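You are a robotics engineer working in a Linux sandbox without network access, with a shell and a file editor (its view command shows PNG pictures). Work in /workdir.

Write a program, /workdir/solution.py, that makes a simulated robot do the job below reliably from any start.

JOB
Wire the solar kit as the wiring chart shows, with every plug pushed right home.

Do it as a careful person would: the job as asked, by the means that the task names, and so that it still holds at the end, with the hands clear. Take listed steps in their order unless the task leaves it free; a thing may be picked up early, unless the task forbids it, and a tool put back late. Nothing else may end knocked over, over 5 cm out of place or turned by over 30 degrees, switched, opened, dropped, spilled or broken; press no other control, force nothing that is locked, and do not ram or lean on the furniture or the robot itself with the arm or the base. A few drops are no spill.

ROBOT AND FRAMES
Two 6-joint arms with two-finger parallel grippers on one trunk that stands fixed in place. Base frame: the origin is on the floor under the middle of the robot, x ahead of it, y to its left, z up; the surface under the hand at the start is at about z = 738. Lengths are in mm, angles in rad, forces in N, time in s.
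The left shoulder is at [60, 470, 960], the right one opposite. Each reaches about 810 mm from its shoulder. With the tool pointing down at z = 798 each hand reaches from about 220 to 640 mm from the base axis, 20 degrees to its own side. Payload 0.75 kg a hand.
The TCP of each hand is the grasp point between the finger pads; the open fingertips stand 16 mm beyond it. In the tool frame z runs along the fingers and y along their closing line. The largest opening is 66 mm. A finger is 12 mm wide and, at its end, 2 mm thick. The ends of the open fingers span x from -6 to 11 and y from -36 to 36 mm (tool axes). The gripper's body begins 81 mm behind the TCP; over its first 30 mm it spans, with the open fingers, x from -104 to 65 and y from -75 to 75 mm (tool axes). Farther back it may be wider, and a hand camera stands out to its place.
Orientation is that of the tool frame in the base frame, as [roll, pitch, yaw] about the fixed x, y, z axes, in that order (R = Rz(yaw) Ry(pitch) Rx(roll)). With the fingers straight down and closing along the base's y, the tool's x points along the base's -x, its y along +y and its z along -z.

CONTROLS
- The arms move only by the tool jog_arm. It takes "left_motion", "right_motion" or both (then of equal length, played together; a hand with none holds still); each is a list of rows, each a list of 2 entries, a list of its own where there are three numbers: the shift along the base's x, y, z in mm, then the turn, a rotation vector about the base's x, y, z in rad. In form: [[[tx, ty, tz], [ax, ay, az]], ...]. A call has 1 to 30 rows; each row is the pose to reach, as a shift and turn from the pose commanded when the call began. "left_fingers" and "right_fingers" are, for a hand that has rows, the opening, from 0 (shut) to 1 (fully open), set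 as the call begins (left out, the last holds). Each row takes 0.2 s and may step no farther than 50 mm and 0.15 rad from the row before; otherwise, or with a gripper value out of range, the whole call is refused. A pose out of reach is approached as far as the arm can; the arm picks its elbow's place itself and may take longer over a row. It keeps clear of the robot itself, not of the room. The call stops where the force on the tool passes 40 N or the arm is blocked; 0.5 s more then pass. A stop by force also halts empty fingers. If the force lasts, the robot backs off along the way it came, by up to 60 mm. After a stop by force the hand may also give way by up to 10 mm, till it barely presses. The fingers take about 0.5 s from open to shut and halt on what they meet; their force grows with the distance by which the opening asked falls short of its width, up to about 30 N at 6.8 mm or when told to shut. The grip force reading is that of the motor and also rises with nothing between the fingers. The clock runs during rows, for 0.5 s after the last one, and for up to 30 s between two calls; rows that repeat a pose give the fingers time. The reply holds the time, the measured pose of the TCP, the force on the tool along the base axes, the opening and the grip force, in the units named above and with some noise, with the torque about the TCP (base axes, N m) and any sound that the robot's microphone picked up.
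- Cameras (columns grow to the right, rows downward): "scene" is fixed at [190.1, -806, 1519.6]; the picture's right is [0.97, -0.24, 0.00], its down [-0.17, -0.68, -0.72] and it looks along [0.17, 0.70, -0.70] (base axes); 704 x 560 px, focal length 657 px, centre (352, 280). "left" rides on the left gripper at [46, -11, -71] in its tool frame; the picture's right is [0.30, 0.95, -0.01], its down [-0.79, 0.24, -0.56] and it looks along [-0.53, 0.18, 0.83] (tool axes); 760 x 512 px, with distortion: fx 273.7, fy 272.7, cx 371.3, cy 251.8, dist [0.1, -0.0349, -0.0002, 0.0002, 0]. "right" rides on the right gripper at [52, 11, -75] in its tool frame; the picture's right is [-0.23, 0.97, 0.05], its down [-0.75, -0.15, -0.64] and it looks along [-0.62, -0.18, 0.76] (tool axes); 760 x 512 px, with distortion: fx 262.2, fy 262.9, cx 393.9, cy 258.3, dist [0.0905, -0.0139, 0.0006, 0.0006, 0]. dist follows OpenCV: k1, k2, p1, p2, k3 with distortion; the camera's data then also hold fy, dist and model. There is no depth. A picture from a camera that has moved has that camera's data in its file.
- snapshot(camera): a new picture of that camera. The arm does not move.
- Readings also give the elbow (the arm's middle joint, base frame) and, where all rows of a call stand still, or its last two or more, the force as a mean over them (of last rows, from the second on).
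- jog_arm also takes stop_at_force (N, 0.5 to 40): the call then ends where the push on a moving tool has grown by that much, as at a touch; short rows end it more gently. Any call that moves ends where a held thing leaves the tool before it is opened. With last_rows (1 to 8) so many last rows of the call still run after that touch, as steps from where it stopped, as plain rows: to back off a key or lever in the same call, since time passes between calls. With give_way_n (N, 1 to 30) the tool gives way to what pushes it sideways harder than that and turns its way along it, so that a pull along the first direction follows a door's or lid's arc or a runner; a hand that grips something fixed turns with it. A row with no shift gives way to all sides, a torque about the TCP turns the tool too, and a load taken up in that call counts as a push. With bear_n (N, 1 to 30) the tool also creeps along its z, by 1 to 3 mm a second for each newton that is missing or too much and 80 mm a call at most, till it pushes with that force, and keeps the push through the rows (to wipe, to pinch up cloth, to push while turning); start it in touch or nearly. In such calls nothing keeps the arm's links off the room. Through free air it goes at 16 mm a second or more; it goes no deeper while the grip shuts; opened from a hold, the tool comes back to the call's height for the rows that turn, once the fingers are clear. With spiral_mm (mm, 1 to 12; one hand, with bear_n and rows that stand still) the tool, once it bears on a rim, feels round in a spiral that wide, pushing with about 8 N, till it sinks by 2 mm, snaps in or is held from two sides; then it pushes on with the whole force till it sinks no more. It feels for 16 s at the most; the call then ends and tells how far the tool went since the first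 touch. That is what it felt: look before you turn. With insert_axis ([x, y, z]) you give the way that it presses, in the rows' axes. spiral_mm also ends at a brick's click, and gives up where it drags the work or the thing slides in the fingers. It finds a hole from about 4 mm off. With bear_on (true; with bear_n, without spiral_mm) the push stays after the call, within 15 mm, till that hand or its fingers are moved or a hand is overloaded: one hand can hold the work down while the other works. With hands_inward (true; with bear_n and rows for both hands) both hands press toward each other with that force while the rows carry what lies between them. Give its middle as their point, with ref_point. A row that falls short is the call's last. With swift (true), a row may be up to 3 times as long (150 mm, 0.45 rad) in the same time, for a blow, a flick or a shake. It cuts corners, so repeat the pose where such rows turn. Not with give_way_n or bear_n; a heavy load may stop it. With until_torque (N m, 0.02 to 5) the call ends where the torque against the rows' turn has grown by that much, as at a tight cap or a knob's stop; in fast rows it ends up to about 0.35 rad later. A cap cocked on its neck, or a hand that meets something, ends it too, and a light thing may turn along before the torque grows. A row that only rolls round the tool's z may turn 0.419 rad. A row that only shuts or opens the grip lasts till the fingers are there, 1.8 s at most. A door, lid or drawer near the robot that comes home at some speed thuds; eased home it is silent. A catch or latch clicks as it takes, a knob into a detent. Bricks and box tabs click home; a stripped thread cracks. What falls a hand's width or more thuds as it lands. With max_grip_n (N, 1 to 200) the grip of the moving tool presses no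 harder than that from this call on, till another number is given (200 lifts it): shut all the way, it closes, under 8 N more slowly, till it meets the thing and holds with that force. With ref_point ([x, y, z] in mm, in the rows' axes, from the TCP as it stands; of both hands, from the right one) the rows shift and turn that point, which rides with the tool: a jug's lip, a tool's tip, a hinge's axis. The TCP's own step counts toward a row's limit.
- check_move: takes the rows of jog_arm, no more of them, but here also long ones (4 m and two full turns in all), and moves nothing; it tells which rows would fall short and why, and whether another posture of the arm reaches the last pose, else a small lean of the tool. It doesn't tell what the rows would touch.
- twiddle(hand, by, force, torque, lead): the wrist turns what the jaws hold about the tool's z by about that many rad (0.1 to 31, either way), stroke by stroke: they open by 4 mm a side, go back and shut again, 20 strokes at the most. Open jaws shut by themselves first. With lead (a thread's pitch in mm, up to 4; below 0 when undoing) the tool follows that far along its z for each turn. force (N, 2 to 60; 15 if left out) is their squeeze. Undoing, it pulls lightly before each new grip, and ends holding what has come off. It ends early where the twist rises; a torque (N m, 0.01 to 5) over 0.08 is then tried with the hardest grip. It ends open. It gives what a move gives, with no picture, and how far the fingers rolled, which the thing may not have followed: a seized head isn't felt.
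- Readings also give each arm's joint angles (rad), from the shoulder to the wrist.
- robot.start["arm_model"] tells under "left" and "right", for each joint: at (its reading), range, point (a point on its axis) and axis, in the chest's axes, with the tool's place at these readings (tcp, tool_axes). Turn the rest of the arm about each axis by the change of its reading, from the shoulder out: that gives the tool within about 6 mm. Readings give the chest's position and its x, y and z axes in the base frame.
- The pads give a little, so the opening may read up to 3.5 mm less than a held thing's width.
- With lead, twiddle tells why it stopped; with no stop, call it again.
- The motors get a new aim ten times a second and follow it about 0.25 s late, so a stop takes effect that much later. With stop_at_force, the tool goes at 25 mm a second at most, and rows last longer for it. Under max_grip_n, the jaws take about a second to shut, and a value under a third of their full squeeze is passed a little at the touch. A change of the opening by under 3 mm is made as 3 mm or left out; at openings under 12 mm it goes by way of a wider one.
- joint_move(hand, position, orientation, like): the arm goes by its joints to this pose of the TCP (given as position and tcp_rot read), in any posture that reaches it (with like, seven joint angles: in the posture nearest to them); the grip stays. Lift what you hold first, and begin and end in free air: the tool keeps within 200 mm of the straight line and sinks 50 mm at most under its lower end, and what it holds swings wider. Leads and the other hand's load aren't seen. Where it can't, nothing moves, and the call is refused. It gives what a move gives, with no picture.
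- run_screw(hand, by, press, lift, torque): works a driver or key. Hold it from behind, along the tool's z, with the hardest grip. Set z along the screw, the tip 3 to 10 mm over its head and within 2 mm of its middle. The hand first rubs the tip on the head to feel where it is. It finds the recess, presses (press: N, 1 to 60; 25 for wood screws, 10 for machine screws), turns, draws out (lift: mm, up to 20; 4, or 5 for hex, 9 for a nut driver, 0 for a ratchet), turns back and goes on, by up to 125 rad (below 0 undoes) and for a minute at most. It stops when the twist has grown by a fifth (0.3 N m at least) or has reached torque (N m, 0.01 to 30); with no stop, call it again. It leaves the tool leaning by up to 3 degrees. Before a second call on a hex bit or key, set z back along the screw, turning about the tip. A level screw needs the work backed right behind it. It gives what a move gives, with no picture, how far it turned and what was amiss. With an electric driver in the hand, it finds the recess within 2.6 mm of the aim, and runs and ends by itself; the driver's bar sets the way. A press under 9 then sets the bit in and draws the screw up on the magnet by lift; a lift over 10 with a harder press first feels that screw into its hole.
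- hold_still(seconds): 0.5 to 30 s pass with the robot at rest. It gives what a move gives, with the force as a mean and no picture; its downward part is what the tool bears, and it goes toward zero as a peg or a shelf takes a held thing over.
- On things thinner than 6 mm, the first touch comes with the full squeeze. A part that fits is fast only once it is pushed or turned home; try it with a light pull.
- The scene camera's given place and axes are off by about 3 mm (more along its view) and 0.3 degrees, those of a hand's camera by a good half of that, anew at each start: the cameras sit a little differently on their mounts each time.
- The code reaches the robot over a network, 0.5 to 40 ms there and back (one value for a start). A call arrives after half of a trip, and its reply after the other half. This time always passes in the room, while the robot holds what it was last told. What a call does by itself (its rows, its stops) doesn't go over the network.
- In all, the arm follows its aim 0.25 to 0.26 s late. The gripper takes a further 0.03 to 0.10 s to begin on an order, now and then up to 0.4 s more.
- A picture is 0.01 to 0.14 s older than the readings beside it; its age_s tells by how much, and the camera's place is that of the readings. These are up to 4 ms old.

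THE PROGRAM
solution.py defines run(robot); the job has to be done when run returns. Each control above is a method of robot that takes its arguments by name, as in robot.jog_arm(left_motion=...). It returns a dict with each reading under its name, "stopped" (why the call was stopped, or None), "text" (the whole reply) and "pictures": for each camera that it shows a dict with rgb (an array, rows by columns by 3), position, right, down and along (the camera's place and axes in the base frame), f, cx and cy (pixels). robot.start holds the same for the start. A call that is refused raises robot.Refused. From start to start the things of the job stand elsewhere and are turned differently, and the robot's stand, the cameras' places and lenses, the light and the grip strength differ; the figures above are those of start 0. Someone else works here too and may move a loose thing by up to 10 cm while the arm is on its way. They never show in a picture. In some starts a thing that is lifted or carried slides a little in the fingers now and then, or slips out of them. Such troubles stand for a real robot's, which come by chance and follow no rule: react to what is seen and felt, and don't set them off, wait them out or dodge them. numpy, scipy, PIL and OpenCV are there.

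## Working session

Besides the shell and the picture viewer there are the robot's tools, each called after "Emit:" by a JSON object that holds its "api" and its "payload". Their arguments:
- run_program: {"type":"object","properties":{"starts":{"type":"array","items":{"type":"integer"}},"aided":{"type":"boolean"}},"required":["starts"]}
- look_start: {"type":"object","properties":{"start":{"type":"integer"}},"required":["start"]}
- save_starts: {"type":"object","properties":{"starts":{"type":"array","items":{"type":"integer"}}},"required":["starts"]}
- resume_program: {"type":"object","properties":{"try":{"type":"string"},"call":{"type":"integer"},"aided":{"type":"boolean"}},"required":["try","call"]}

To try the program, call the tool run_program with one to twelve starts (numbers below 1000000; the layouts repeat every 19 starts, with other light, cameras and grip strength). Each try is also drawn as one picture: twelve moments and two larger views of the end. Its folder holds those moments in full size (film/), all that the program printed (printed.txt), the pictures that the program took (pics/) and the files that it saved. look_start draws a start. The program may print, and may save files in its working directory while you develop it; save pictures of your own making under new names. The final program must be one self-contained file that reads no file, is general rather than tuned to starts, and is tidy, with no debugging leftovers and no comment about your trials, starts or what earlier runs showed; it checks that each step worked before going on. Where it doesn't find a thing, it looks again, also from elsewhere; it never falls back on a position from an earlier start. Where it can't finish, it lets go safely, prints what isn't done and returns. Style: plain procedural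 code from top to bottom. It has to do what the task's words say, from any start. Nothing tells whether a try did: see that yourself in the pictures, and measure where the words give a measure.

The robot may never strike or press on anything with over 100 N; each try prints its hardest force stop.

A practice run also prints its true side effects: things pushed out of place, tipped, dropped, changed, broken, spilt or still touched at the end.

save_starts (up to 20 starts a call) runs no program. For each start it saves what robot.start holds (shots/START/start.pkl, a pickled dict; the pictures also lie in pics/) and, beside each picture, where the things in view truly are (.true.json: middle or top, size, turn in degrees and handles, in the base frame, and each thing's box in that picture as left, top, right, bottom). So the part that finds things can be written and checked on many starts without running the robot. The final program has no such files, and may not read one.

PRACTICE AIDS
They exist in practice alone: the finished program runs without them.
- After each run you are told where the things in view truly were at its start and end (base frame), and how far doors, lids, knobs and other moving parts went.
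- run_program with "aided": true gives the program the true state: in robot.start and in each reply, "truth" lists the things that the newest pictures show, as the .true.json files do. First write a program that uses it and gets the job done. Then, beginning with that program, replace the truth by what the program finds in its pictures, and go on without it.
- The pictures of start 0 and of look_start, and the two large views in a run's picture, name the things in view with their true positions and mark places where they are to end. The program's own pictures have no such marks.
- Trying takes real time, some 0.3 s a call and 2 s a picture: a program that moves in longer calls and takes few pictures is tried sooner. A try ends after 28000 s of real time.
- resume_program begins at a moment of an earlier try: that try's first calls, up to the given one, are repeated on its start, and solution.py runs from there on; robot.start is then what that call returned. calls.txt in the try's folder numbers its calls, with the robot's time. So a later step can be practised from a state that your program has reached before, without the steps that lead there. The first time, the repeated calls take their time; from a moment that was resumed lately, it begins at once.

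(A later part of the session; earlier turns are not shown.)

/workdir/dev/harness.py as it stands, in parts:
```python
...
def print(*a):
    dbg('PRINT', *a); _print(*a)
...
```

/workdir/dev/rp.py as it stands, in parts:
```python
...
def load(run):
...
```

Emit:
{"api": "run_program", "payload": {"starts": [207,208,209,210,211,212,213,214,215,216,221,222]}}

```text
start 207: the program ran to its end; ended at 762 s after 399 calls; force stops 0; side effects: none; picture: runs/036_start207/film.png
truly, at the start (base frame, mm): yellow lead middle [381.0, 96.0, 738.0]; yellow plug middle [511.0, 94.0, 742.0], turned -139.0 degrees; yellow plug middle [452.0, 11.0, 742.0], turned -103.0 degrees; white lead middle [296.0, -362.0, 738.0]; white plug middle [400.0, -287.0, 742.0], turned -70.0 degrees; white plug middle [399.0, -338.0, 742.0], turned -31.0 degrees; blue lead middle [234.0, 252.0, 723.0]; blue plug middle [353.0, 287.0, 742.0], turned -98.0 degrees; blue plug middle [340.0, 188.0, 742.0], turned -97.0 degrees; red lead middle [365.0, -144.0, 738.0]; red plug middle [475.0, -155.0, 742.0], turned -113.0 degrees; red plug middle [459.0, -246.0, 742.0], turned -117.0 degrees
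truly, at the end (base frame, mm): yellow lead middle [481.0, 184.0, 758.0]; yellow plug middle [548.0, 17.0, 776.0], turned 82.0 degrees; yellow plug middle [591.0, 349.0, 776.0], turned -97.0 degrees; white lead middle [445.0, 105.0, 751.0]; white plug middle [571.0, 191.0, 776.0], turned -97.0 degrees; white plug middle [542.0, -32.0, 776.0], turned -98.0 degrees; blue lead middle [409.0, -186.0, 752.0]; blue plug middle [507.0, -305.0, 776.0], turned 83.0 degrees; blue plug middle [536.0, -82.0, 776.0], turned 83.0 degrees; red lead middle [419.0, -287.0, 749.0]; red plug middle [529.0, -132.0, 776.0], turned -97.0 degrees; red plug middle [487.0, -464.0, 776.0], turned -98.0 degrees
All eight plugs are home.

start 208: the program ran to its end; ended at 729 s after 390 calls; force stops 0; side effects: none; picture: runs/036_start208/film.png
truly, at the start (base frame, mm): yellow lead middle [321.0, 108.0, 742.0]; yellow plug middle [451.0, 38.0, 746.0], turned -129.0 degrees; yellow plug middle [371.0, 36.0, 746.0], turned -139.0 degrees; white lead middle [316.0, -428.0, 743.0]; white plug middle [378.0, -288.0, 746.0], turned -46.0 degrees; white plug middle [453.0, -438.0, 746.0], turned -49.0 degrees; blue lead middle [416.0, 257.0, 743.0]; blue plug middle [514.0, 166.0, 746.0], turned -138.0 degrees; blue plug middle [462.0, 188.0, 746.0], turned -146.0 degrees; red lead middle [332.0, -188.0, 743.0]; red plug middle [443.0, -218.0, 746.0], turned -107.0 degrees; red plug middle [431.0, -245.0, 746.0], turned -114.0 degrees
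truly, at the end (base frame, mm): yellow lead middle [492.0, 118.0, 764.0]; yellow plug middle [538.0, -57.0, 780.0], turned 75.0 degrees; yellow plug middle [619.0, 268.0, 780.0], turned -104.0 degrees; white lead middle [446.0, 37.0, 755.0]; white plug middle [581.0, 113.0, 780.0], turned -104.0 degrees; blue lead middle [379.0, -246.0, 754.0]; blue plug middle [514.0, -154.0, 781.0], turned -104.0 degrees; blue plug middle [460.0, -372.0, 780.0], turned -104.0 degrees; red lead middle [373.0, -346.0, 753.0]; red plug middle [502.0, -202.0, 780.0], turned -103.0 degrees; red plug middle [421.0, -527.0, 780.0], turned -106.0 degrees
All eight plugs are home.

start 209: the program ran to its end; ended at 772 s after 409 calls; force stops 0; side effects: none; picture: runs/036_start209/film.png
truly, at the start (base frame, mm): yellow lead middle [305.0, -41.0, 740.0]; yellow plug middle [366.0, 78.0, 744.0], turned -40.0 degrees; yellow plug middle [409.0, 4.0, 744.0], turned -39.0 degrees; white lead middle [351.0, -279.0, 741.0]; white plug middle [476.0, -260.0, 744.0], turned -105.0 degrees; white plug middle [451.0, -357.0, 744.0], turned -105.0 degrees; blue lead middle [276.0, 271.0, 740.0]; blue plug middle [394.0, 279.0, 744.0], turned -96.0 degrees; blue plug middle [385.0, 234.0, 744.0], turned -87.0 degrees; red lead middle [297.0, -223.0, 742.0]; red plug middle [391.0, -168.0, 744.0], turned -73.0 degrees; red plug middle [414.0, -197.0, 744.0], turned -61.0 degrees
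truly, at the end (base frame, mm): yellow lead middle [360.0, 146.0, 751.0]; yellow plug middle [437.0, 320.0, 778.0], turned -84.0 degrees; yellow plug middle [467.0, -13.0, 778.0], turned -85.0 degrees; white lead middle [385.0, 7.0, 757.0]; white plug middle [451.0, 161.0, 778.0], turned -85.0 degrees; white plug middle [471.0, -63.0, 779.0], turned 94.0 degrees; blue lead middle [375.0, -237.0, 753.0]; blue plug middle [475.0, -113.0, 778.0], turned -85.0 degrees; blue plug middle [495.0, -337.0, 778.0], turned -85.0 degrees; red lead middle [406.0, -331.0, 755.0]; red plug middle [480.0, -163.0, 778.0], turned -83.0 degrees; red plug middle [509.0, -496.0, 778.0], turned 95.0 degrees
All eight plugs are home.

start 210: the program ran to its end; ended at 763 s after 395 calls; force stops 0; side effects: none; picture: runs/036_start210/film.png
truly, at the start (base frame, mm): yellow lead middle [270.0, 100.0, 744.0]; yellow plug middle [392.0, 124.0, 748.0], turned -111.0 degrees; yellow plug middle [370.0, 14.0, 748.0], turned -93.0 degrees; white lead middle [417.0, -269.0, 744.0]; white plug middle [537.0, -279.0, 748.0], turned -118.0 degrees; white plug middle [502.0, -384.0, 748.0], turned -103.0 degrees; blue lead middle [254.0, 414.0, 744.0]; blue plug middle [373.0, 411.0, 748.0], turned -130.0 degrees; blue plug middle [351.0, 331.0, 748.0], turned -119.0 degrees; red lead middle [287.0, -162.0, 744.0]; red plug middle [359.0, -73.0, 748.0], turned -33.0 degrees; red plug middle [405.0, -158.0, 748.0], turned -70.0 degrees
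truly, at the end (base frame, mm): yellow lead middle [432.0, 259.0, 756.0]; yellow plug middle [515.0, 427.0, 782.0], turned -87.0 degrees; yellow plug middle [529.0, 93.0, 783.0], turned -87.0 degrees; white lead middle [413.0, 164.0, 757.0]; white plug middle [521.0, 268.0, 782.0], turned -87.0 degrees; white plug middle [531.0, 43.0, 782.0], turned -87.0 degrees; blue lead middle [427.0, -134.0, 756.0]; blue plug middle [533.0, -7.0, 782.0], turned -87.0 degrees; blue plug middle [543.0, -232.0, 782.0], turned -87.0 degrees; red lead middle [455.0, -227.0, 755.0]; red plug middle [535.0, -57.0, 782.0], turned -87.0 degrees; red plug middle [550.0, -391.0, 782.0], turned -88.0 degrees
All eight plugs are home.

start 211: the program ran to its end; ended at 744 s after 394 calls; force stops 0; side effects: none; picture: runs/036_start211/film.png
truly, at the start (base frame, mm): yellow lead middle [387.0, -58.0, 749.0]; yellow plug middle [487.0, -3.0, 752.0], turned -99.0 degrees; yellow plug middle [489.0, -37.0, 752.0], turned -35.0 degrees; white lead middle [312.0, -380.0, 749.0]; white plug middle [422.0, -441.0, 752.0], turned -168.0 degrees; white plug middle [323.0, -508.0, 752.0], turned -160.0 degrees; blue lead middle [425.0, 255.0, 749.0]; blue plug middle [554.0, 184.0, 752.0], turned -139.0 degrees; blue plug middle [452.0, 166.0, 752.0], turned -111.0 degrees; red lead middle [292.0, -258.0, 750.0]; red plug middle [404.0, -221.0, 752.0], turned -105.0 degrees; red plug middle [394.0, -296.0, 753.0], turned -85.0 degrees
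truly, at the end (base frame, mm): yellow lead middle [509.0, 94.0, 782.0]; yellow plug middle [622.0, 219.0, 787.0], turned -103.0 degrees; yellow plug middle [546.0, -106.0, 786.0], turned -106.0 degrees; white lead middle [450.0, -29.0, 767.0]; white plug middle [586.0, 63.0, 786.0], turned -103.0 degrees; white plug middle [535.0, -156.0, 787.0], turned -104.0 degrees; blue lead middle [388.0, -294.0, 763.0]; blue plug middle [472.0, -424.0, 787.0], turned 77.0 degrees; blue plug middle [523.0, -205.0, 787.0], turned 77.0 degrees; red lead middle [395.0, -382.0, 765.0]; red plug middle [435.0, -579.0, 786.0], turned -105.0 degrees; red plug middle [512.0, -253.0, 786.0], turned 78.0 degrees
All eight plugs are home.

start 212: the program ran to its end; ended at 766 s after 403 calls; force stops 0; side effects: none; picture: runs/036_start212/film.png
truly, at the start (base frame, mm): yellow lead middle [295.0, -33.0, 744.0]; yellow plug middle [369.0, 82.0, 747.0], turned -77.0 degrees; yellow plug middle [404.0, -15.0, 747.0], turned -42.0 degrees; white lead middle [367.0, -447.0, 744.0]; white plug middle [322.0, -334.0, 747.0], turned -40.0 degrees; white plug middle [466.0, -338.0, 747.0], turned -19.0 degrees; blue lead middle [351.0, 267.0, 744.0]; blue plug middle [398.0, 214.0, 747.0], turned 175.0 degrees; blue plug middle [389.0, 116.0, 747.0], turned -163.0 degrees; red lead middle [341.0, -219.0, 744.0]; red plug middle [428.0, -135.0, 747.0], turned -55.0 degrees; red plug middle [468.0, -234.0, 747.0], turned -88.0 degrees
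truly, at the end (base frame, mm): yellow lead middle [385.0, 126.0, 763.0]; yellow plug middle [455.0, 297.0, 781.0], turned -83.0 degrees; yellow plug middle [493.0, -36.0, 781.0], turned -84.0 degrees; white lead middle [375.0, 7.0, 757.0]; white plug middle [473.0, 138.0, 781.0], turned -83.0 degrees; white plug middle [498.0, -86.0, 782.0], turned -83.0 degrees; blue lead middle [405.0, -264.0, 759.0]; blue plug middle [528.0, -359.0, 781.0], turned 96.0 degrees; blue plug middle [504.0, -136.0, 781.0], turned 97.0 degrees; red lead middle [440.0, -361.0, 754.0]; red plug middle [509.0, -185.0, 781.0], turned -84.0 degrees; red plug middle [546.0, -518.0, 781.0], turned -85.0 degrees
All eight plugs are home.

start 213: the program ran to its end; ended at 794 s after 418 calls; force stops 0; side effects: none; picture: runs/036_start213/film.png
truly, at the start (base frame, mm): yellow lead middle [308.0, 4.0, 741.0]; yellow plug middle [364.0, 59.0, 743.0], turned -98.0 degrees; yellow plug middle [448.0, 17.0, 743.0], turned -57.0 degrees; white lead middle [314.0, -376.0, 740.0]; white plug middle [382.0, -330.0, 743.0], turned -109.0 degrees; white plug middle [468.0, -403.0, 743.0], turned -106.0 degrees; blue lead middle [305.0, 228.0, 740.0]; blue plug middle [428.0, 266.0, 743.0], turned -86.0 degrees; blue plug middle [402.0, 192.0, 743.0], turned -92.0 degrees; red lead middle [363.0, -68.0, 740.0]; red plug middle [484.0, -88.0, 743.0], turned -160.0 degrees; red plug middle [418.0, -202.0, 743.0], turned -148.0 degrees
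truly, at the end (base frame, mm): yellow lead middle [407.0, 205.0, 761.0]; yellow plug middle [491.0, 370.0, 778.0], turned -84.0 degrees; yellow plug middle [513.0, 37.0, 777.0], turned -89.0 degrees; white lead middle [399.0, 81.0, 753.0]; white plug middle [502.0, 211.0, 777.0], turned -86.0 degrees; white plug middle [516.0, -14.0, 777.0], turned -87.0 degrees; blue lead middle [418.0, -194.0, 753.0]; blue plug middle [534.0, -288.0, 778.0], turned 93.0 degrees; red lead middle [443.0, -294.0, 751.0]; red plug middle [522.0, -114.0, 777.0], turned -86.0 degrees; red plug middle [544.0, -448.0, 777.0], turned -87.0 degrees
All eight plugs are home.

start 214: the program ran to its end; ended at 998 s after 533 calls; force stops 0; side effects: none; picture: runs/036_start214/film.png
truly, at the start (base frame, mm): yellow lead middle [273.0, 72.0, 734.0]; yellow plug middle [402.0, 91.0, 738.0], turned -123.0 degrees; yellow plug middle [359.0, -21.0, 738.0], turned -101.0 degrees; white lead middle [266.0, -319.0, 735.0]; white plug middle [347.0, -228.0, 738.0], turned -65.0 degrees; white plug middle [407.0, -327.0, 738.0], turned -79.0 degrees; blue lead middle [252.0, 379.0, 732.0]; blue plug middle [322.0, 332.0, 738.0], turned -161.0 degrees; blue plug middle [313.0, 242.0, 738.0], turned -153.0 degrees; red lead middle [334.0, -210.0, 734.0]; red plug middle [423.0, -86.0, 738.0], turned -72.0 degrees; red plug middle [459.0, -253.0, 738.0], turned -96.0 degrees
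truly, at the end (base frame, mm): yellow lead middle [449.0, 213.0, 747.0]; yellow plug middle [524.0, 37.0, 773.0], turned 85.0 degrees; yellow plug middle [552.0, 370.0, 772.0], turned 86.0 degrees; white lead middle [417.0, 88.0, 755.0]; white plug middle [539.0, 211.0, 772.0], turned 85.0 degrees; white plug middle [520.0, -13.0, 772.0], turned -95.0 degrees; blue lead middle [396.0, -171.0, 746.0]; blue plug middle [515.0, -63.0, 772.0], turned -95.0 degrees; blue plug middle [496.0, -287.0, 772.0], turned -95.0 degrees; red lead middle [406.0, -277.0, 745.0]; red plug middle [511.0, -112.0, 772.0], turned -95.0 degrees; red plug middle [483.0, -446.0, 772.0], turned -96.0 degrees
All eight plugs are home.

start 215: the program ran to its end; ended at 946 s after 507 calls; force stops 0; side effects: none; picture: runs/036_start215/film.png
truly, at the start (base frame, mm): yellow lead middle [329.0, 109.0, 744.0]; yellow plug middle [430.0, 74.0, 748.0], turned -146.0 degrees; yellow plug middle [393.0, 26.0, 748.0], turned -76.0 degrees; white lead middle [322.0, -287.0, 745.0]; white plug middle [446.0, -301.0, 748.0], turned -98.0 degrees; white plug middle [383.0, -373.0, 748.0], turned -139.0 degrees; blue lead middle [327.0, 194.0, 745.0]; blue plug middle [418.0, 264.0, 748.0], turned -106.0 degrees; blue plug middle [443.0, 206.0, 748.0], turned -56.0 degrees; red lead middle [416.0, -165.0, 745.0]; red plug middle [542.0, -134.0, 748.0], turned -98.0 degrees; red plug middle [519.0, -258.0, 748.0], turned -112.0 degrees
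truly, at the end (base frame, mm): yellow lead middle [415.0, 215.0, 758.0]; yellow plug middle [523.0, 69.0, 782.0], turned 97.0 degrees; yellow plug middle [479.0, 401.0, 782.0], turned -82.0 degrees; white lead middle [408.0, 117.0, 756.0]; white plug middle [500.0, 242.0, 782.0], turned -82.0 degrees; white plug middle [530.0, 20.0, 782.0], turned -83.0 degrees; blue lead middle [447.0, -174.0, 756.0]; blue plug middle [537.0, -30.0, 782.0], turned -82.0 degrees; blue plug middle [566.0, -253.0, 782.0], turned -83.0 degrees; red lead middle [477.0, -259.0, 755.0]; red plug middle [543.0, -80.0, 782.0], turned -81.0 degrees; red plug middle [587.0, -411.0, 782.0], turned -83.0 degrees
All eight plugs are home.

start 216: the program ran to its end; ended at 769 s after 407 calls; force stops 0; side effects: none; picture: runs/036_start216/film.png
truly, at the start (base frame, mm): yellow lead middle [329.0, 151.0, 740.0]; yellow plug middle [387.0, 185.0, 743.0], turned -100.0 degrees; yellow plug middle [454.0, 202.0, 743.0], turned -29.0 degrees; white lead middle [299.0, -246.0, 739.0]; white plug middle [416.0, -203.0, 743.0], turned -110.0 degrees; white plug middle [411.0, -319.0, 743.0], turned -112.0 degrees; blue lead middle [278.0, 309.0, 740.0]; blue plug middle [396.0, 342.0, 743.0], turned -92.0 degrees; blue plug middle [396.0, 271.0, 743.0], turned -85.0 degrees; red lead middle [388.0, -186.0, 740.0]; red plug middle [443.0, -135.0, 743.0], turned -71.0 degrees; red plug middle [500.0, -120.0, 743.0], turned -34.0 degrees; wiring chart middle [742.0, 210.0, 866.0], turned -74.0 degrees
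truly, at the end (base frame, mm): yellow lead middle [380.0, 229.0, 768.0]; yellow plug middle [499.0, 98.0, 777.0], turned 100.0 degrees; yellow plug middle [425.0, 423.0, 777.0], turned -74.0 degrees; white lead middle [382.0, 119.0, 753.0]; white plug middle [461.0, 268.0, 777.0], turned -77.0 degrees; white plug middle [511.0, 49.0, 777.0], turned -77.0 degrees; blue lead middle [436.0, -133.0, 753.0]; blue plug middle [522.0, 0.0, 778.0], turned -77.0 degrees; blue plug middle [572.0, -220.0, 777.0], turned -77.0 degrees; red lead middle [486.0, -236.0, 750.0]; red plug middle [533.0, -49.0, 778.0], turned -76.0 degrees; red plug middle [607.0, -375.0, 777.0], turned -78.0 degrees
All eight plugs are home.

start 221: the program ran to its end; ended at 769 s after 425 calls; force stops 0; side effects: none; picture: runs/036_start221/film.png
truly, at the start (base frame, mm): yellow lead middle [304.0, 116.0, 751.0]; yellow plug middle [375.0, 203.0, 754.0], turned -42.0 degrees; yellow plug middle [449.0, 103.0, 754.0], turned -91.0 degrees; white lead middle [314.0, -311.0, 754.0]; white plug middle [440.0, -266.0, 755.0], turned -97.0 degrees; white plug middle [419.0, -415.0, 754.0], turned -108.0 degrees; blue lead middle [343.0, 318.0, 751.0]; blue plug middle [422.0, 371.0, 754.0], turned -83.0 degrees; blue plug middle [465.0, 350.0, 754.0], turned -63.0 degrees; red lead middle [326.0, -210.0, 753.0]; red plug middle [376.0, -161.0, 754.0], turned -69.0 degrees; red plug middle [480.0, -182.0, 754.0], turned -111.0 degrees
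truly, at the end (base frame, mm): yellow lead middle [375.0, 234.0, 762.0]; yellow plug middle [464.0, 403.0, 788.0], turned -89.0 degrees; yellow plug middle [468.0, 68.0, 789.0], turned -90.0 degrees; white lead middle [355.0, 130.0, 765.0]; white plug middle [466.0, 243.0, 788.0], turned -89.0 degrees; white plug middle [468.0, 18.0, 789.0], turned -89.0 degrees; blue lead middle [359.0, -148.0, 765.0]; blue plug middle [472.0, -257.0, 788.0], turned 90.0 degrees; blue plug middle [469.0, -32.0, 789.0], turned 91.0 degrees; red lead middle [384.0, -238.0, 767.0]; red plug middle [473.0, -417.0, 788.0], turned -90.0 degrees; red plug middle [469.0, -82.0, 789.0], turned 91.0 degrees
All eight plugs are home.

start 222: the program ran to its end; ended at 1192 s after 648 calls; force stops 0; side effects: none; picture: runs/036_start222/film.png
truly, at the start (base frame, mm): yellow lead middle [290.0, -51.0, 734.0]; yellow plug middle [323.0, 112.0, 737.0], turned -12.0 degrees; yellow plug middle [366.0, -17.0, 737.0], turned -23.0 degrees; white lead middle [300.0, -390.0, 736.0]; white plug middle [408.0, -307.0, 739.0], turned -69.0 degrees; white plug middle [398.0, -434.0, 737.0], turned -103.0 degrees; blue lead middle [254.0, 78.0, 734.0]; blue plug middle [359.0, 94.0, 738.0], turned -73.0 degrees; blue plug middle [371.0, 19.0, 737.0], turned -102.0 degrees; red lead middle [323.0, -253.0, 734.0]; red plug middle [388.0, -152.0, 737.0], turned -66.0 degrees; red plug middle [459.0, -242.0, 737.0], turned -85.0 degrees
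truly, at the end (base frame, mm): yellow lead middle [361.0, 114.0, 746.0]; yellow plug middle [444.0, 289.0, 771.0], turned -86.0 degrees; yellow plug middle [460.0, -45.0, 771.0], turned -88.0 degrees; white lead middle [353.0, 23.0, 753.0]; white plug middle [463.0, -95.0, 771.0], turned 93.0 degrees; white plug middle [452.0, 130.0, 771.0], turned 92.0 degrees; blue lead middle [460.0, -277.0, 767.0]; blue plug middle [465.0, -145.0, 771.0], turned 93.0 degrees; blue plug middle [476.0, -370.0, 772.0], turned 28.0 degrees; red lead middle [386.0, -369.0, 744.0]; red plug middle [467.0, -195.0, 771.0], turned -86.0 degrees; red plug middle [483.0, -529.0, 771.0], turned -89.0 degrees
Trying again: the plug is not there
Trying again: the plug is not there
Trying again: the plug is not there
All eight plugs are home.
```

```bash
cd /workdir && cat > /tmp/v.py <<'E'
import glob,os,cv2,numpy as np
def last(s):
    p=sorted(glob.glob(f'/workdir/runs/036_start{s}/pics/*.png'),key=lambda p:int(os.path.basename(p).split('_')[0]))[-4:]
    out=[]
    for q in (p[1],p[0],p[2],p[3]):
        im=np.ascontiguousarray(cv2.imread(q)[::-1,::-1][170:470,110:650]); cv2.putText(im,f'{s} {os.path.basename(q)}',(3,14),0,.5,(0,255,0),1); out.append(im)
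    return np.hstack(out)
for n,S in (('a',(208,213,222,214)),('b',(207,209,210,211)),('c',(212,215,216,221))):
    cv2.imwrite(f'/workdir/v/end_{n}.jpg',np.vstack([last(s) for s in S]),[1,90])
E
python3 /tmp/v.py; ls runs/036_start222; head -3 runs/036_start222/calls.txt | cut -c1-200; grep -c -i thud runs/036_*/calls.txt
```

```text
calls.txt
film
film.png
pics
printed.txt
solution.py
1 2.4 s joint_move
2 2.7 s snapshot
3 4.1 s joint_move
runs/036_start207/calls.txt:0
runs/036_start208/calls.txt:0
runs/036_start209/calls.txt:0
runs/036_start210/calls.txt:0
runs/036_start211/calls.txt:0
runs/036_start212/calls.txt:0
runs/036_start213/calls.txt:0
runs/036_start214/calls.txt:0
runs/036_start215/calls.txt:0
runs/036_start216/calls.txt:0
runs/036_start221/calls.txt:0
runs/036_start222/calls.txt:0
```

View /workdir/v/end_a.jpg

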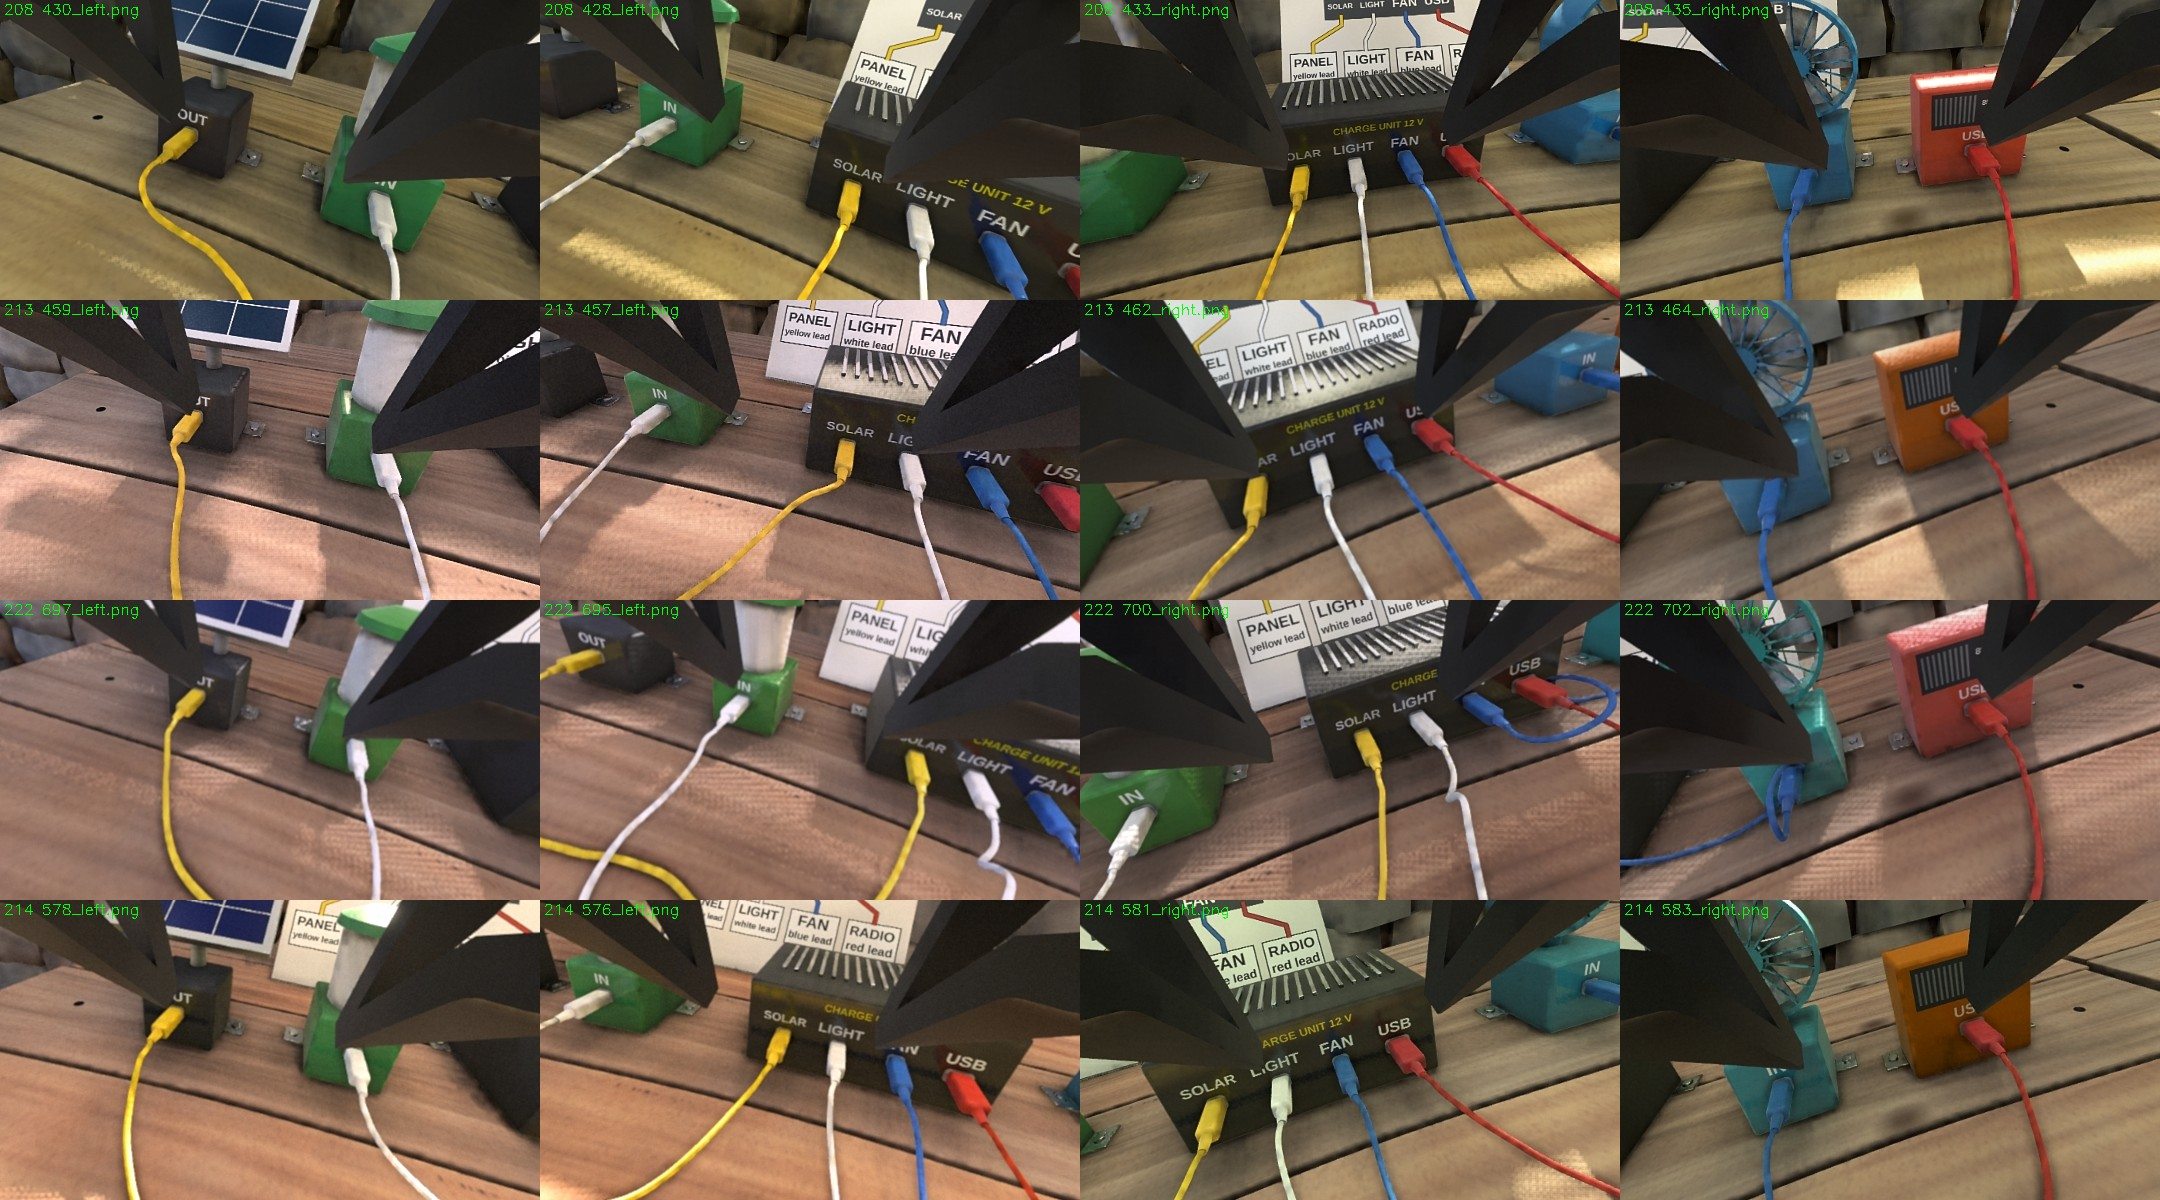

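View /workdir/runs/036_start222/film.png

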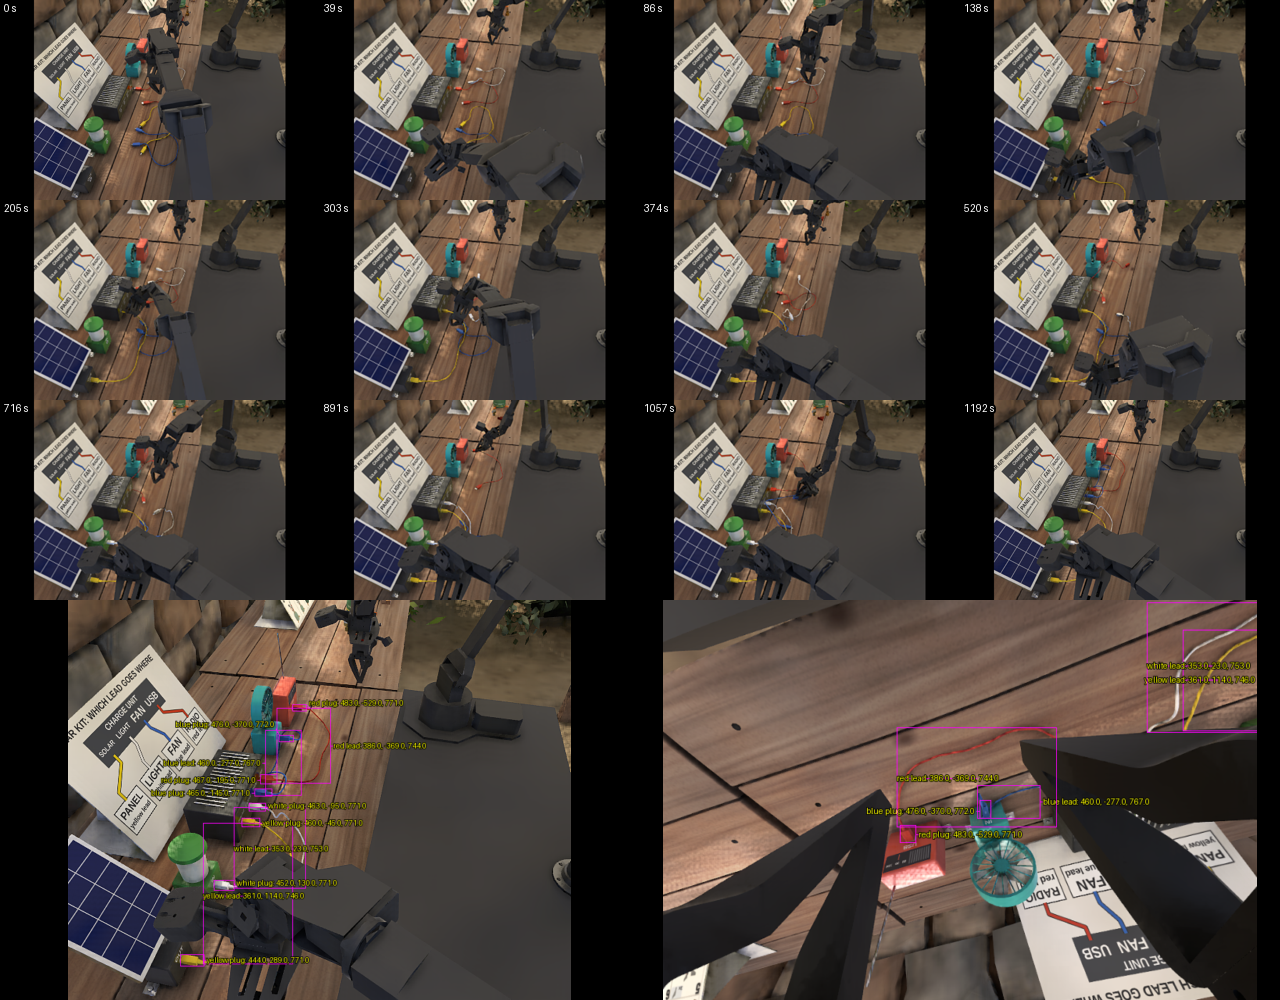

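View /workdir/v/end_b.jpg

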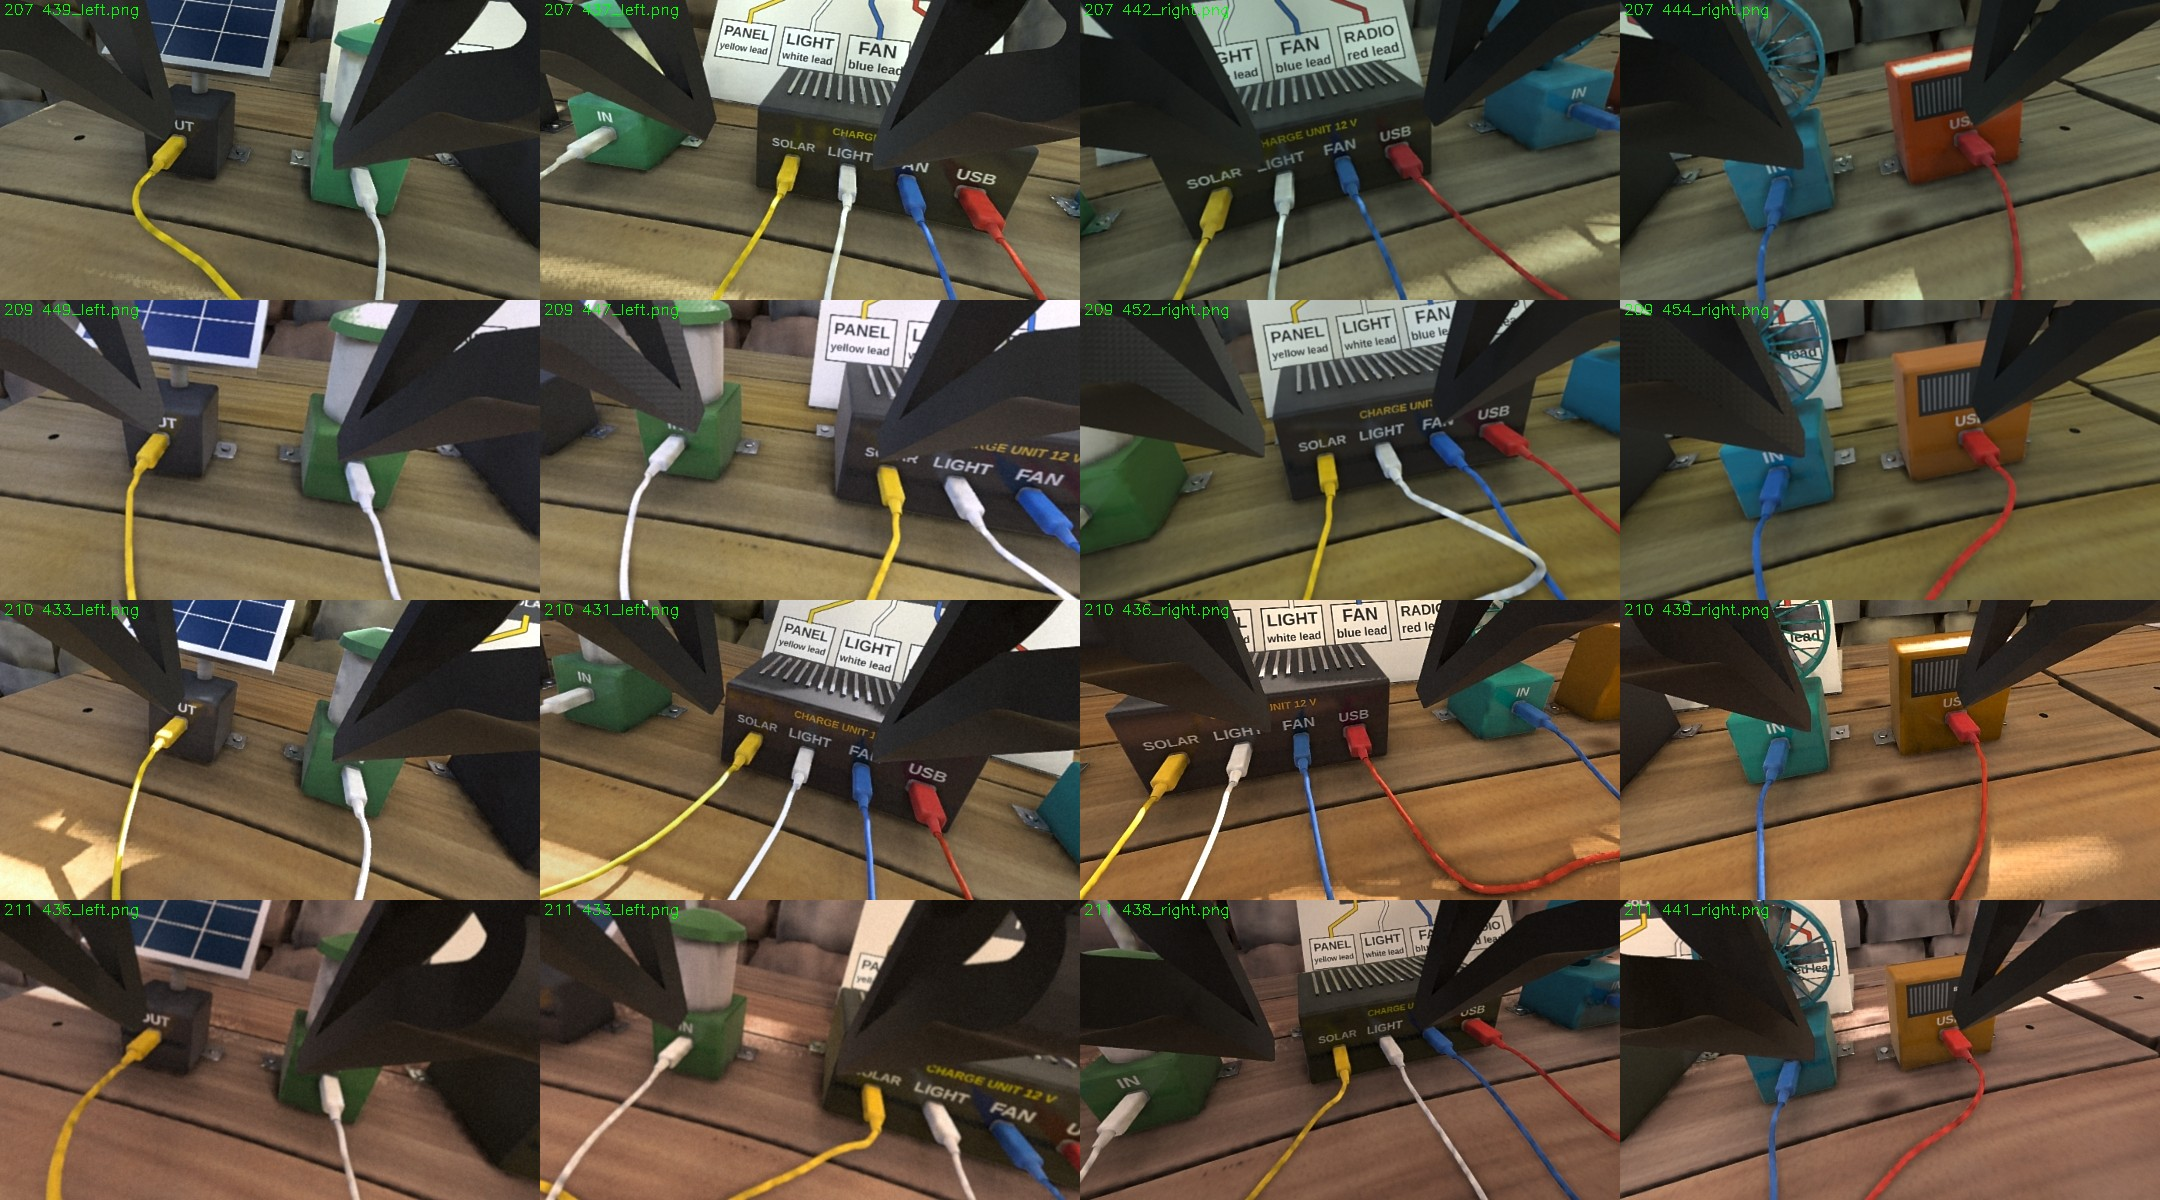

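View /workdir/v/end_c.jpg

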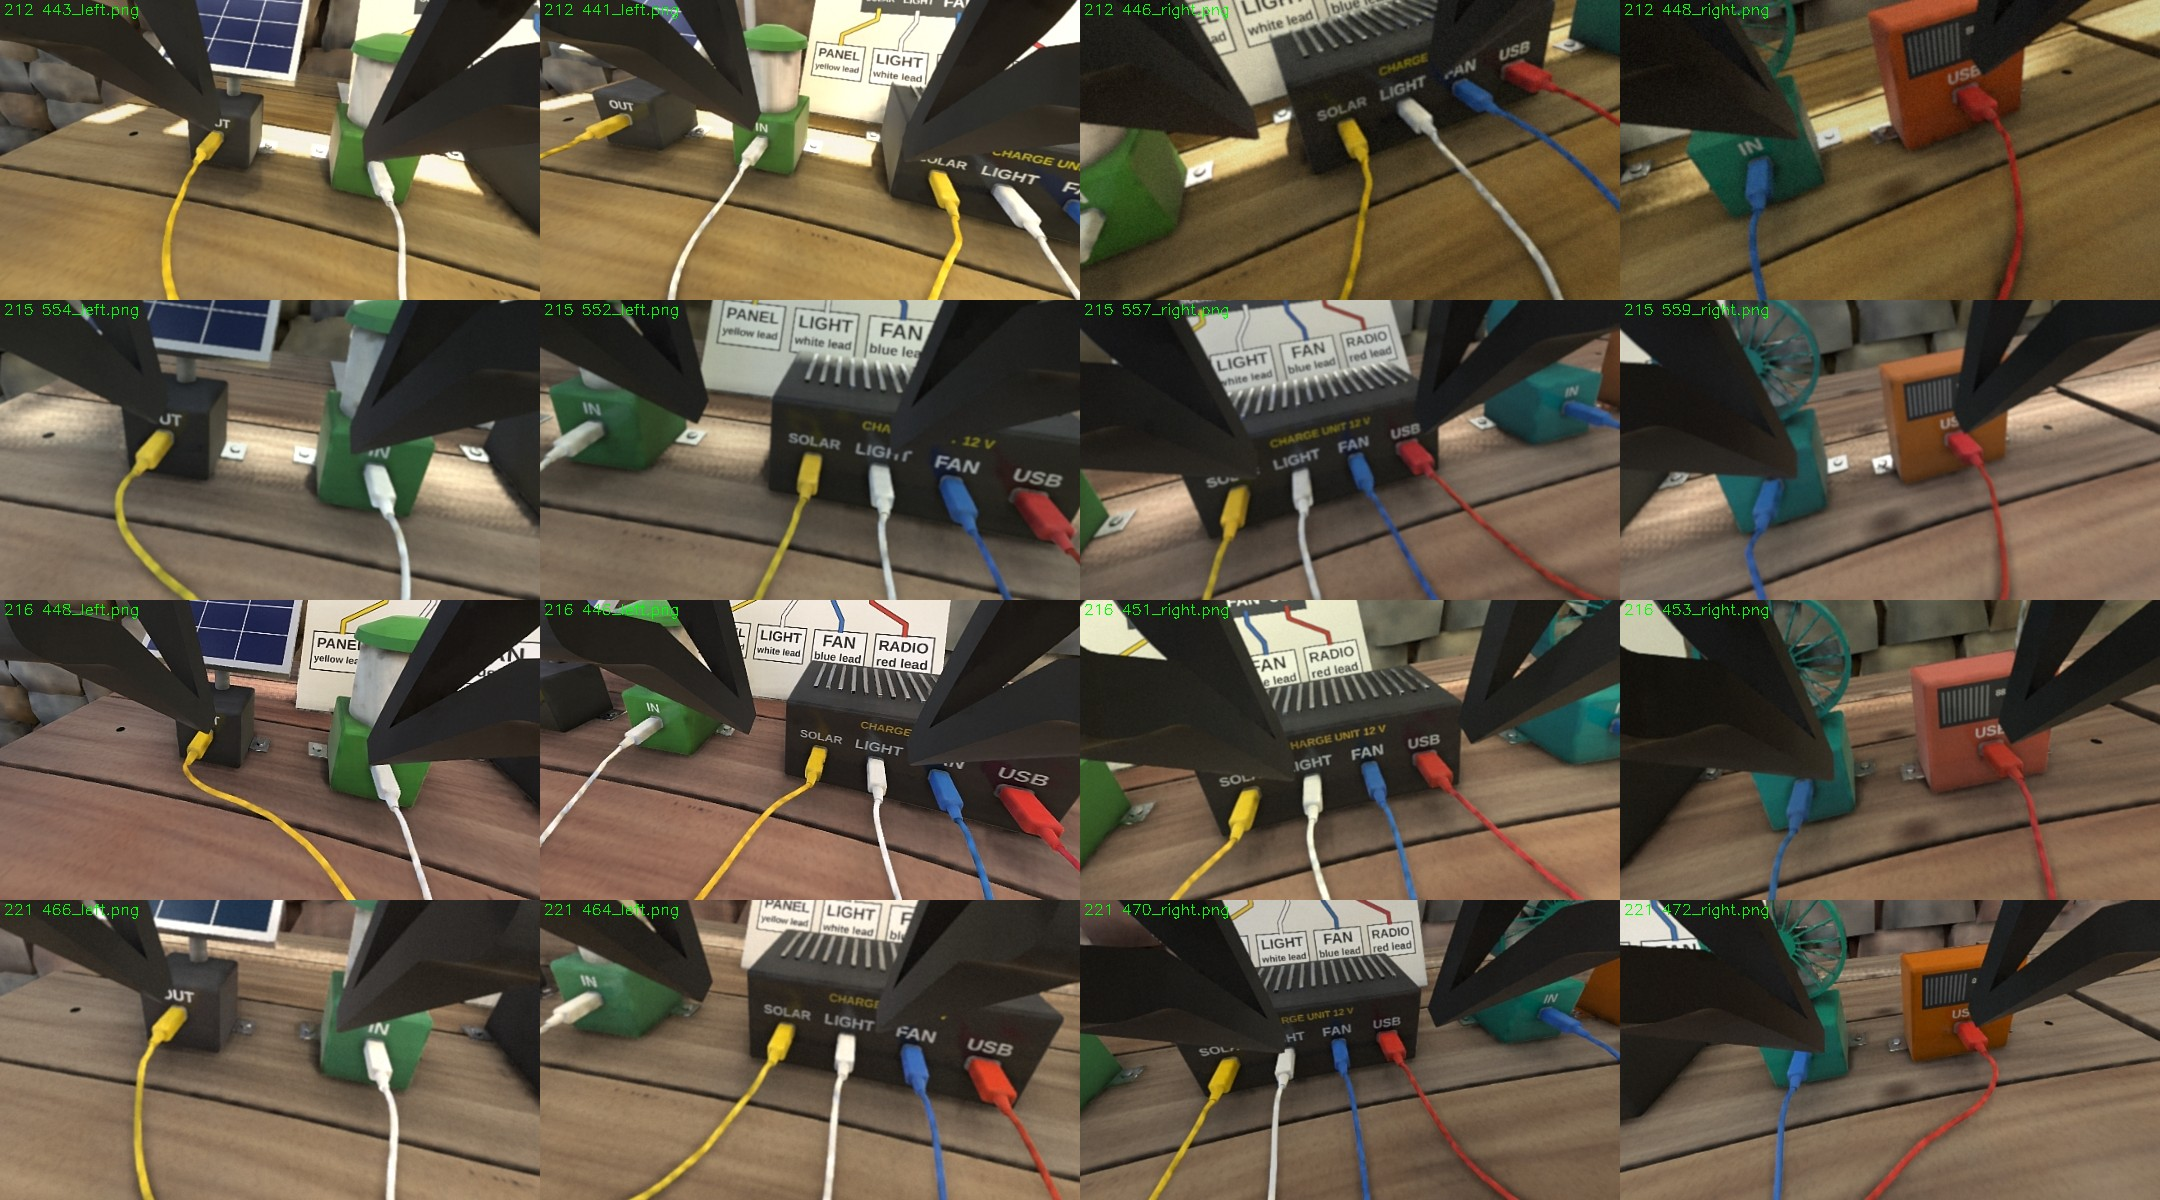

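```bash
cd /workdir && python3 - <<'E'
import glob,os,json
for s in (222,214,215):
    P=sorted(glob.glob(f'runs/036_start{s}/pics/*.json'),key=lambda p:int(os.path.basename(p).split('_')[0]))
    P=[p for p in P if not os.path.basename(p).startswith('000')]
    C=[l.split() for l in open(f'runs/036_start{s}/calls.txt')]
    S=[c for c in C if c[3]=='snapshot']
    print(s,len(P),len(S),set(' '.join(c[3:]) for c in C))
    print(' '.join(f"{os.path.basename(p).split('_')[0]}{os.path.basename(p).split('_')[1][0]}:{float(c[1]):.0f}s:z{json.load(open(p))['position'][2]-738:.0f}" for p,c in list(zip(P,S))[30:] if json.load(open(p))['position'][2]<738+240))
E
```

```text
222 172 172 {'jog_arm', 'joint_move', 'snapshot'}
080l:94s:z87 095l:134s:z89 097l:136s:z68 124l:170s:z93 132l:195s:z99 134l:196s:z75 160r:229s:z163 180r:269s:z159 199l:298s:z70 202l:303s:z162 204l:305s:z170 207r:308s:z177 209r:311s:z176 226l:333s:z70 255r:376s:z91 279r:434s:z162 297l:462s:z94 310l:501s:z99 312l:502s:z76 334l:545s:z96 360l:583s:z94 372l:623s:z100 374l:624s:z77 405r:669s:z88 408l:676s:z175 410l:677s:z170 414r:681s:z178 416r:683s:z175 431r:706s:z87 452r:736s:z130 471r:762s:z89 477r:777s:z93 479r:778s:z73 503r:812s:z90 521r:842s:z88 532r:884s:z92 536r:892s:z75 558r:927s:z88 565r:946s:z91 567r:948s:z73 590r:982s:z88 609r:1019s:z112 627r:1053s:z98 639r:1094s:z101 642r:1103s:z81 666r:1140s:z87 672r:1150s:z93 674r:1151s:z75 695l:1182s:z175 697l:1184s:z170 700r:1188s:z177 702r:1190s:z176
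214 138 138 {'jog_arm', 'joint_move', 'snapshot'}
088l:101s:z94 131l:175s:z74 144l:216s:z82 147l:218s:z62 171l:249s:z86 178l:262s:z91 180l:263s:z69 205r:297s:z80 237r:362s:z80 269r:425s:z82 294l:467s:z86 307l:506s:z90 309l:508s:z70 333l:543s:z115 340l:563s:z112 342l:565s:z90 356l:584s:z72 363l:594s:z82 365l:595s:z59 397r:639s:z82 409r:680s:z86 412r:690s:z66 435r:722s:z82 441r:737s:z86 443r:738s:z66 468l:774s:z105 491r:830s:z95 503r:870s:z94 507r:880s:z75 549r:942s:z82 555r:960s:z88 557r:962s:z67 576l:988s:z177 578l:990s:z171 581r:994s:z174 583r:996s:z168
215 115 115 {'jog_arm', 'joint_move', 'snapshot'}
080l:90s:z96 095l:128s:z98 097l:130s:z77 123l:162s:z154 151l:199s:z92 158l:208s:z99 160l:210s:z79 195r:256s:z99 221l:313s:z98 234l:353s:z100 236l:354s:z78 260l:387s:z95 266l:404s:z101 268l:405s:z78 300r:447s:z90 313r:488s:z97 316r:497s:z75 340r:530s:z100 347r:541s:z105 349r:543s:z84 379l:581s:z95 403r:635s:z91 420r:661s:z91 433r:702s:z94 436r:711s:z74 468r:767s:z92 472r:776s:z75 486r:806s:z87 498r:848s:z93 501r:857s:z76 525r:891s:z100 531r:909s:z104 533r:910s:z83 552l:937s:z188 554l:939s:z183 557r:942s:z191 559r:944s:z182
```

```bash
cd /workdir && python3 - <<'E'
import glob,os,cv2,numpy as np
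L=[(222,n) for n in (160,180,199,226,255,279,405,431,452,471,590,609)]+[(214,88),(214,131),(214,205),(214,237),(215,123),(215,151),(215,436),(215,472)]
ims=[]
for s,n in L:
    q=glob.glob(f'runs/036_start{s}/pics/{n:03d}_*.png')[0]
    im=np.ascontiguousarray(cv2.imread(q)[::-1,::-1][180:480,130:630]); cv2.putText(im,f'{s} {os.path.basename(q)}',(3,14),0,.5,(0,255,0),1); ims.append(im)
cv2.imwrite('v/a.jpg',cv2.resize(np.vstack([np.hstack(ims[i:i+4]) for i in range(0,20,4)]),None,fx=.85,fy=.85,interpolation=cv2.INTER_AREA),[1,90])
E
```

```text
(no output)
```

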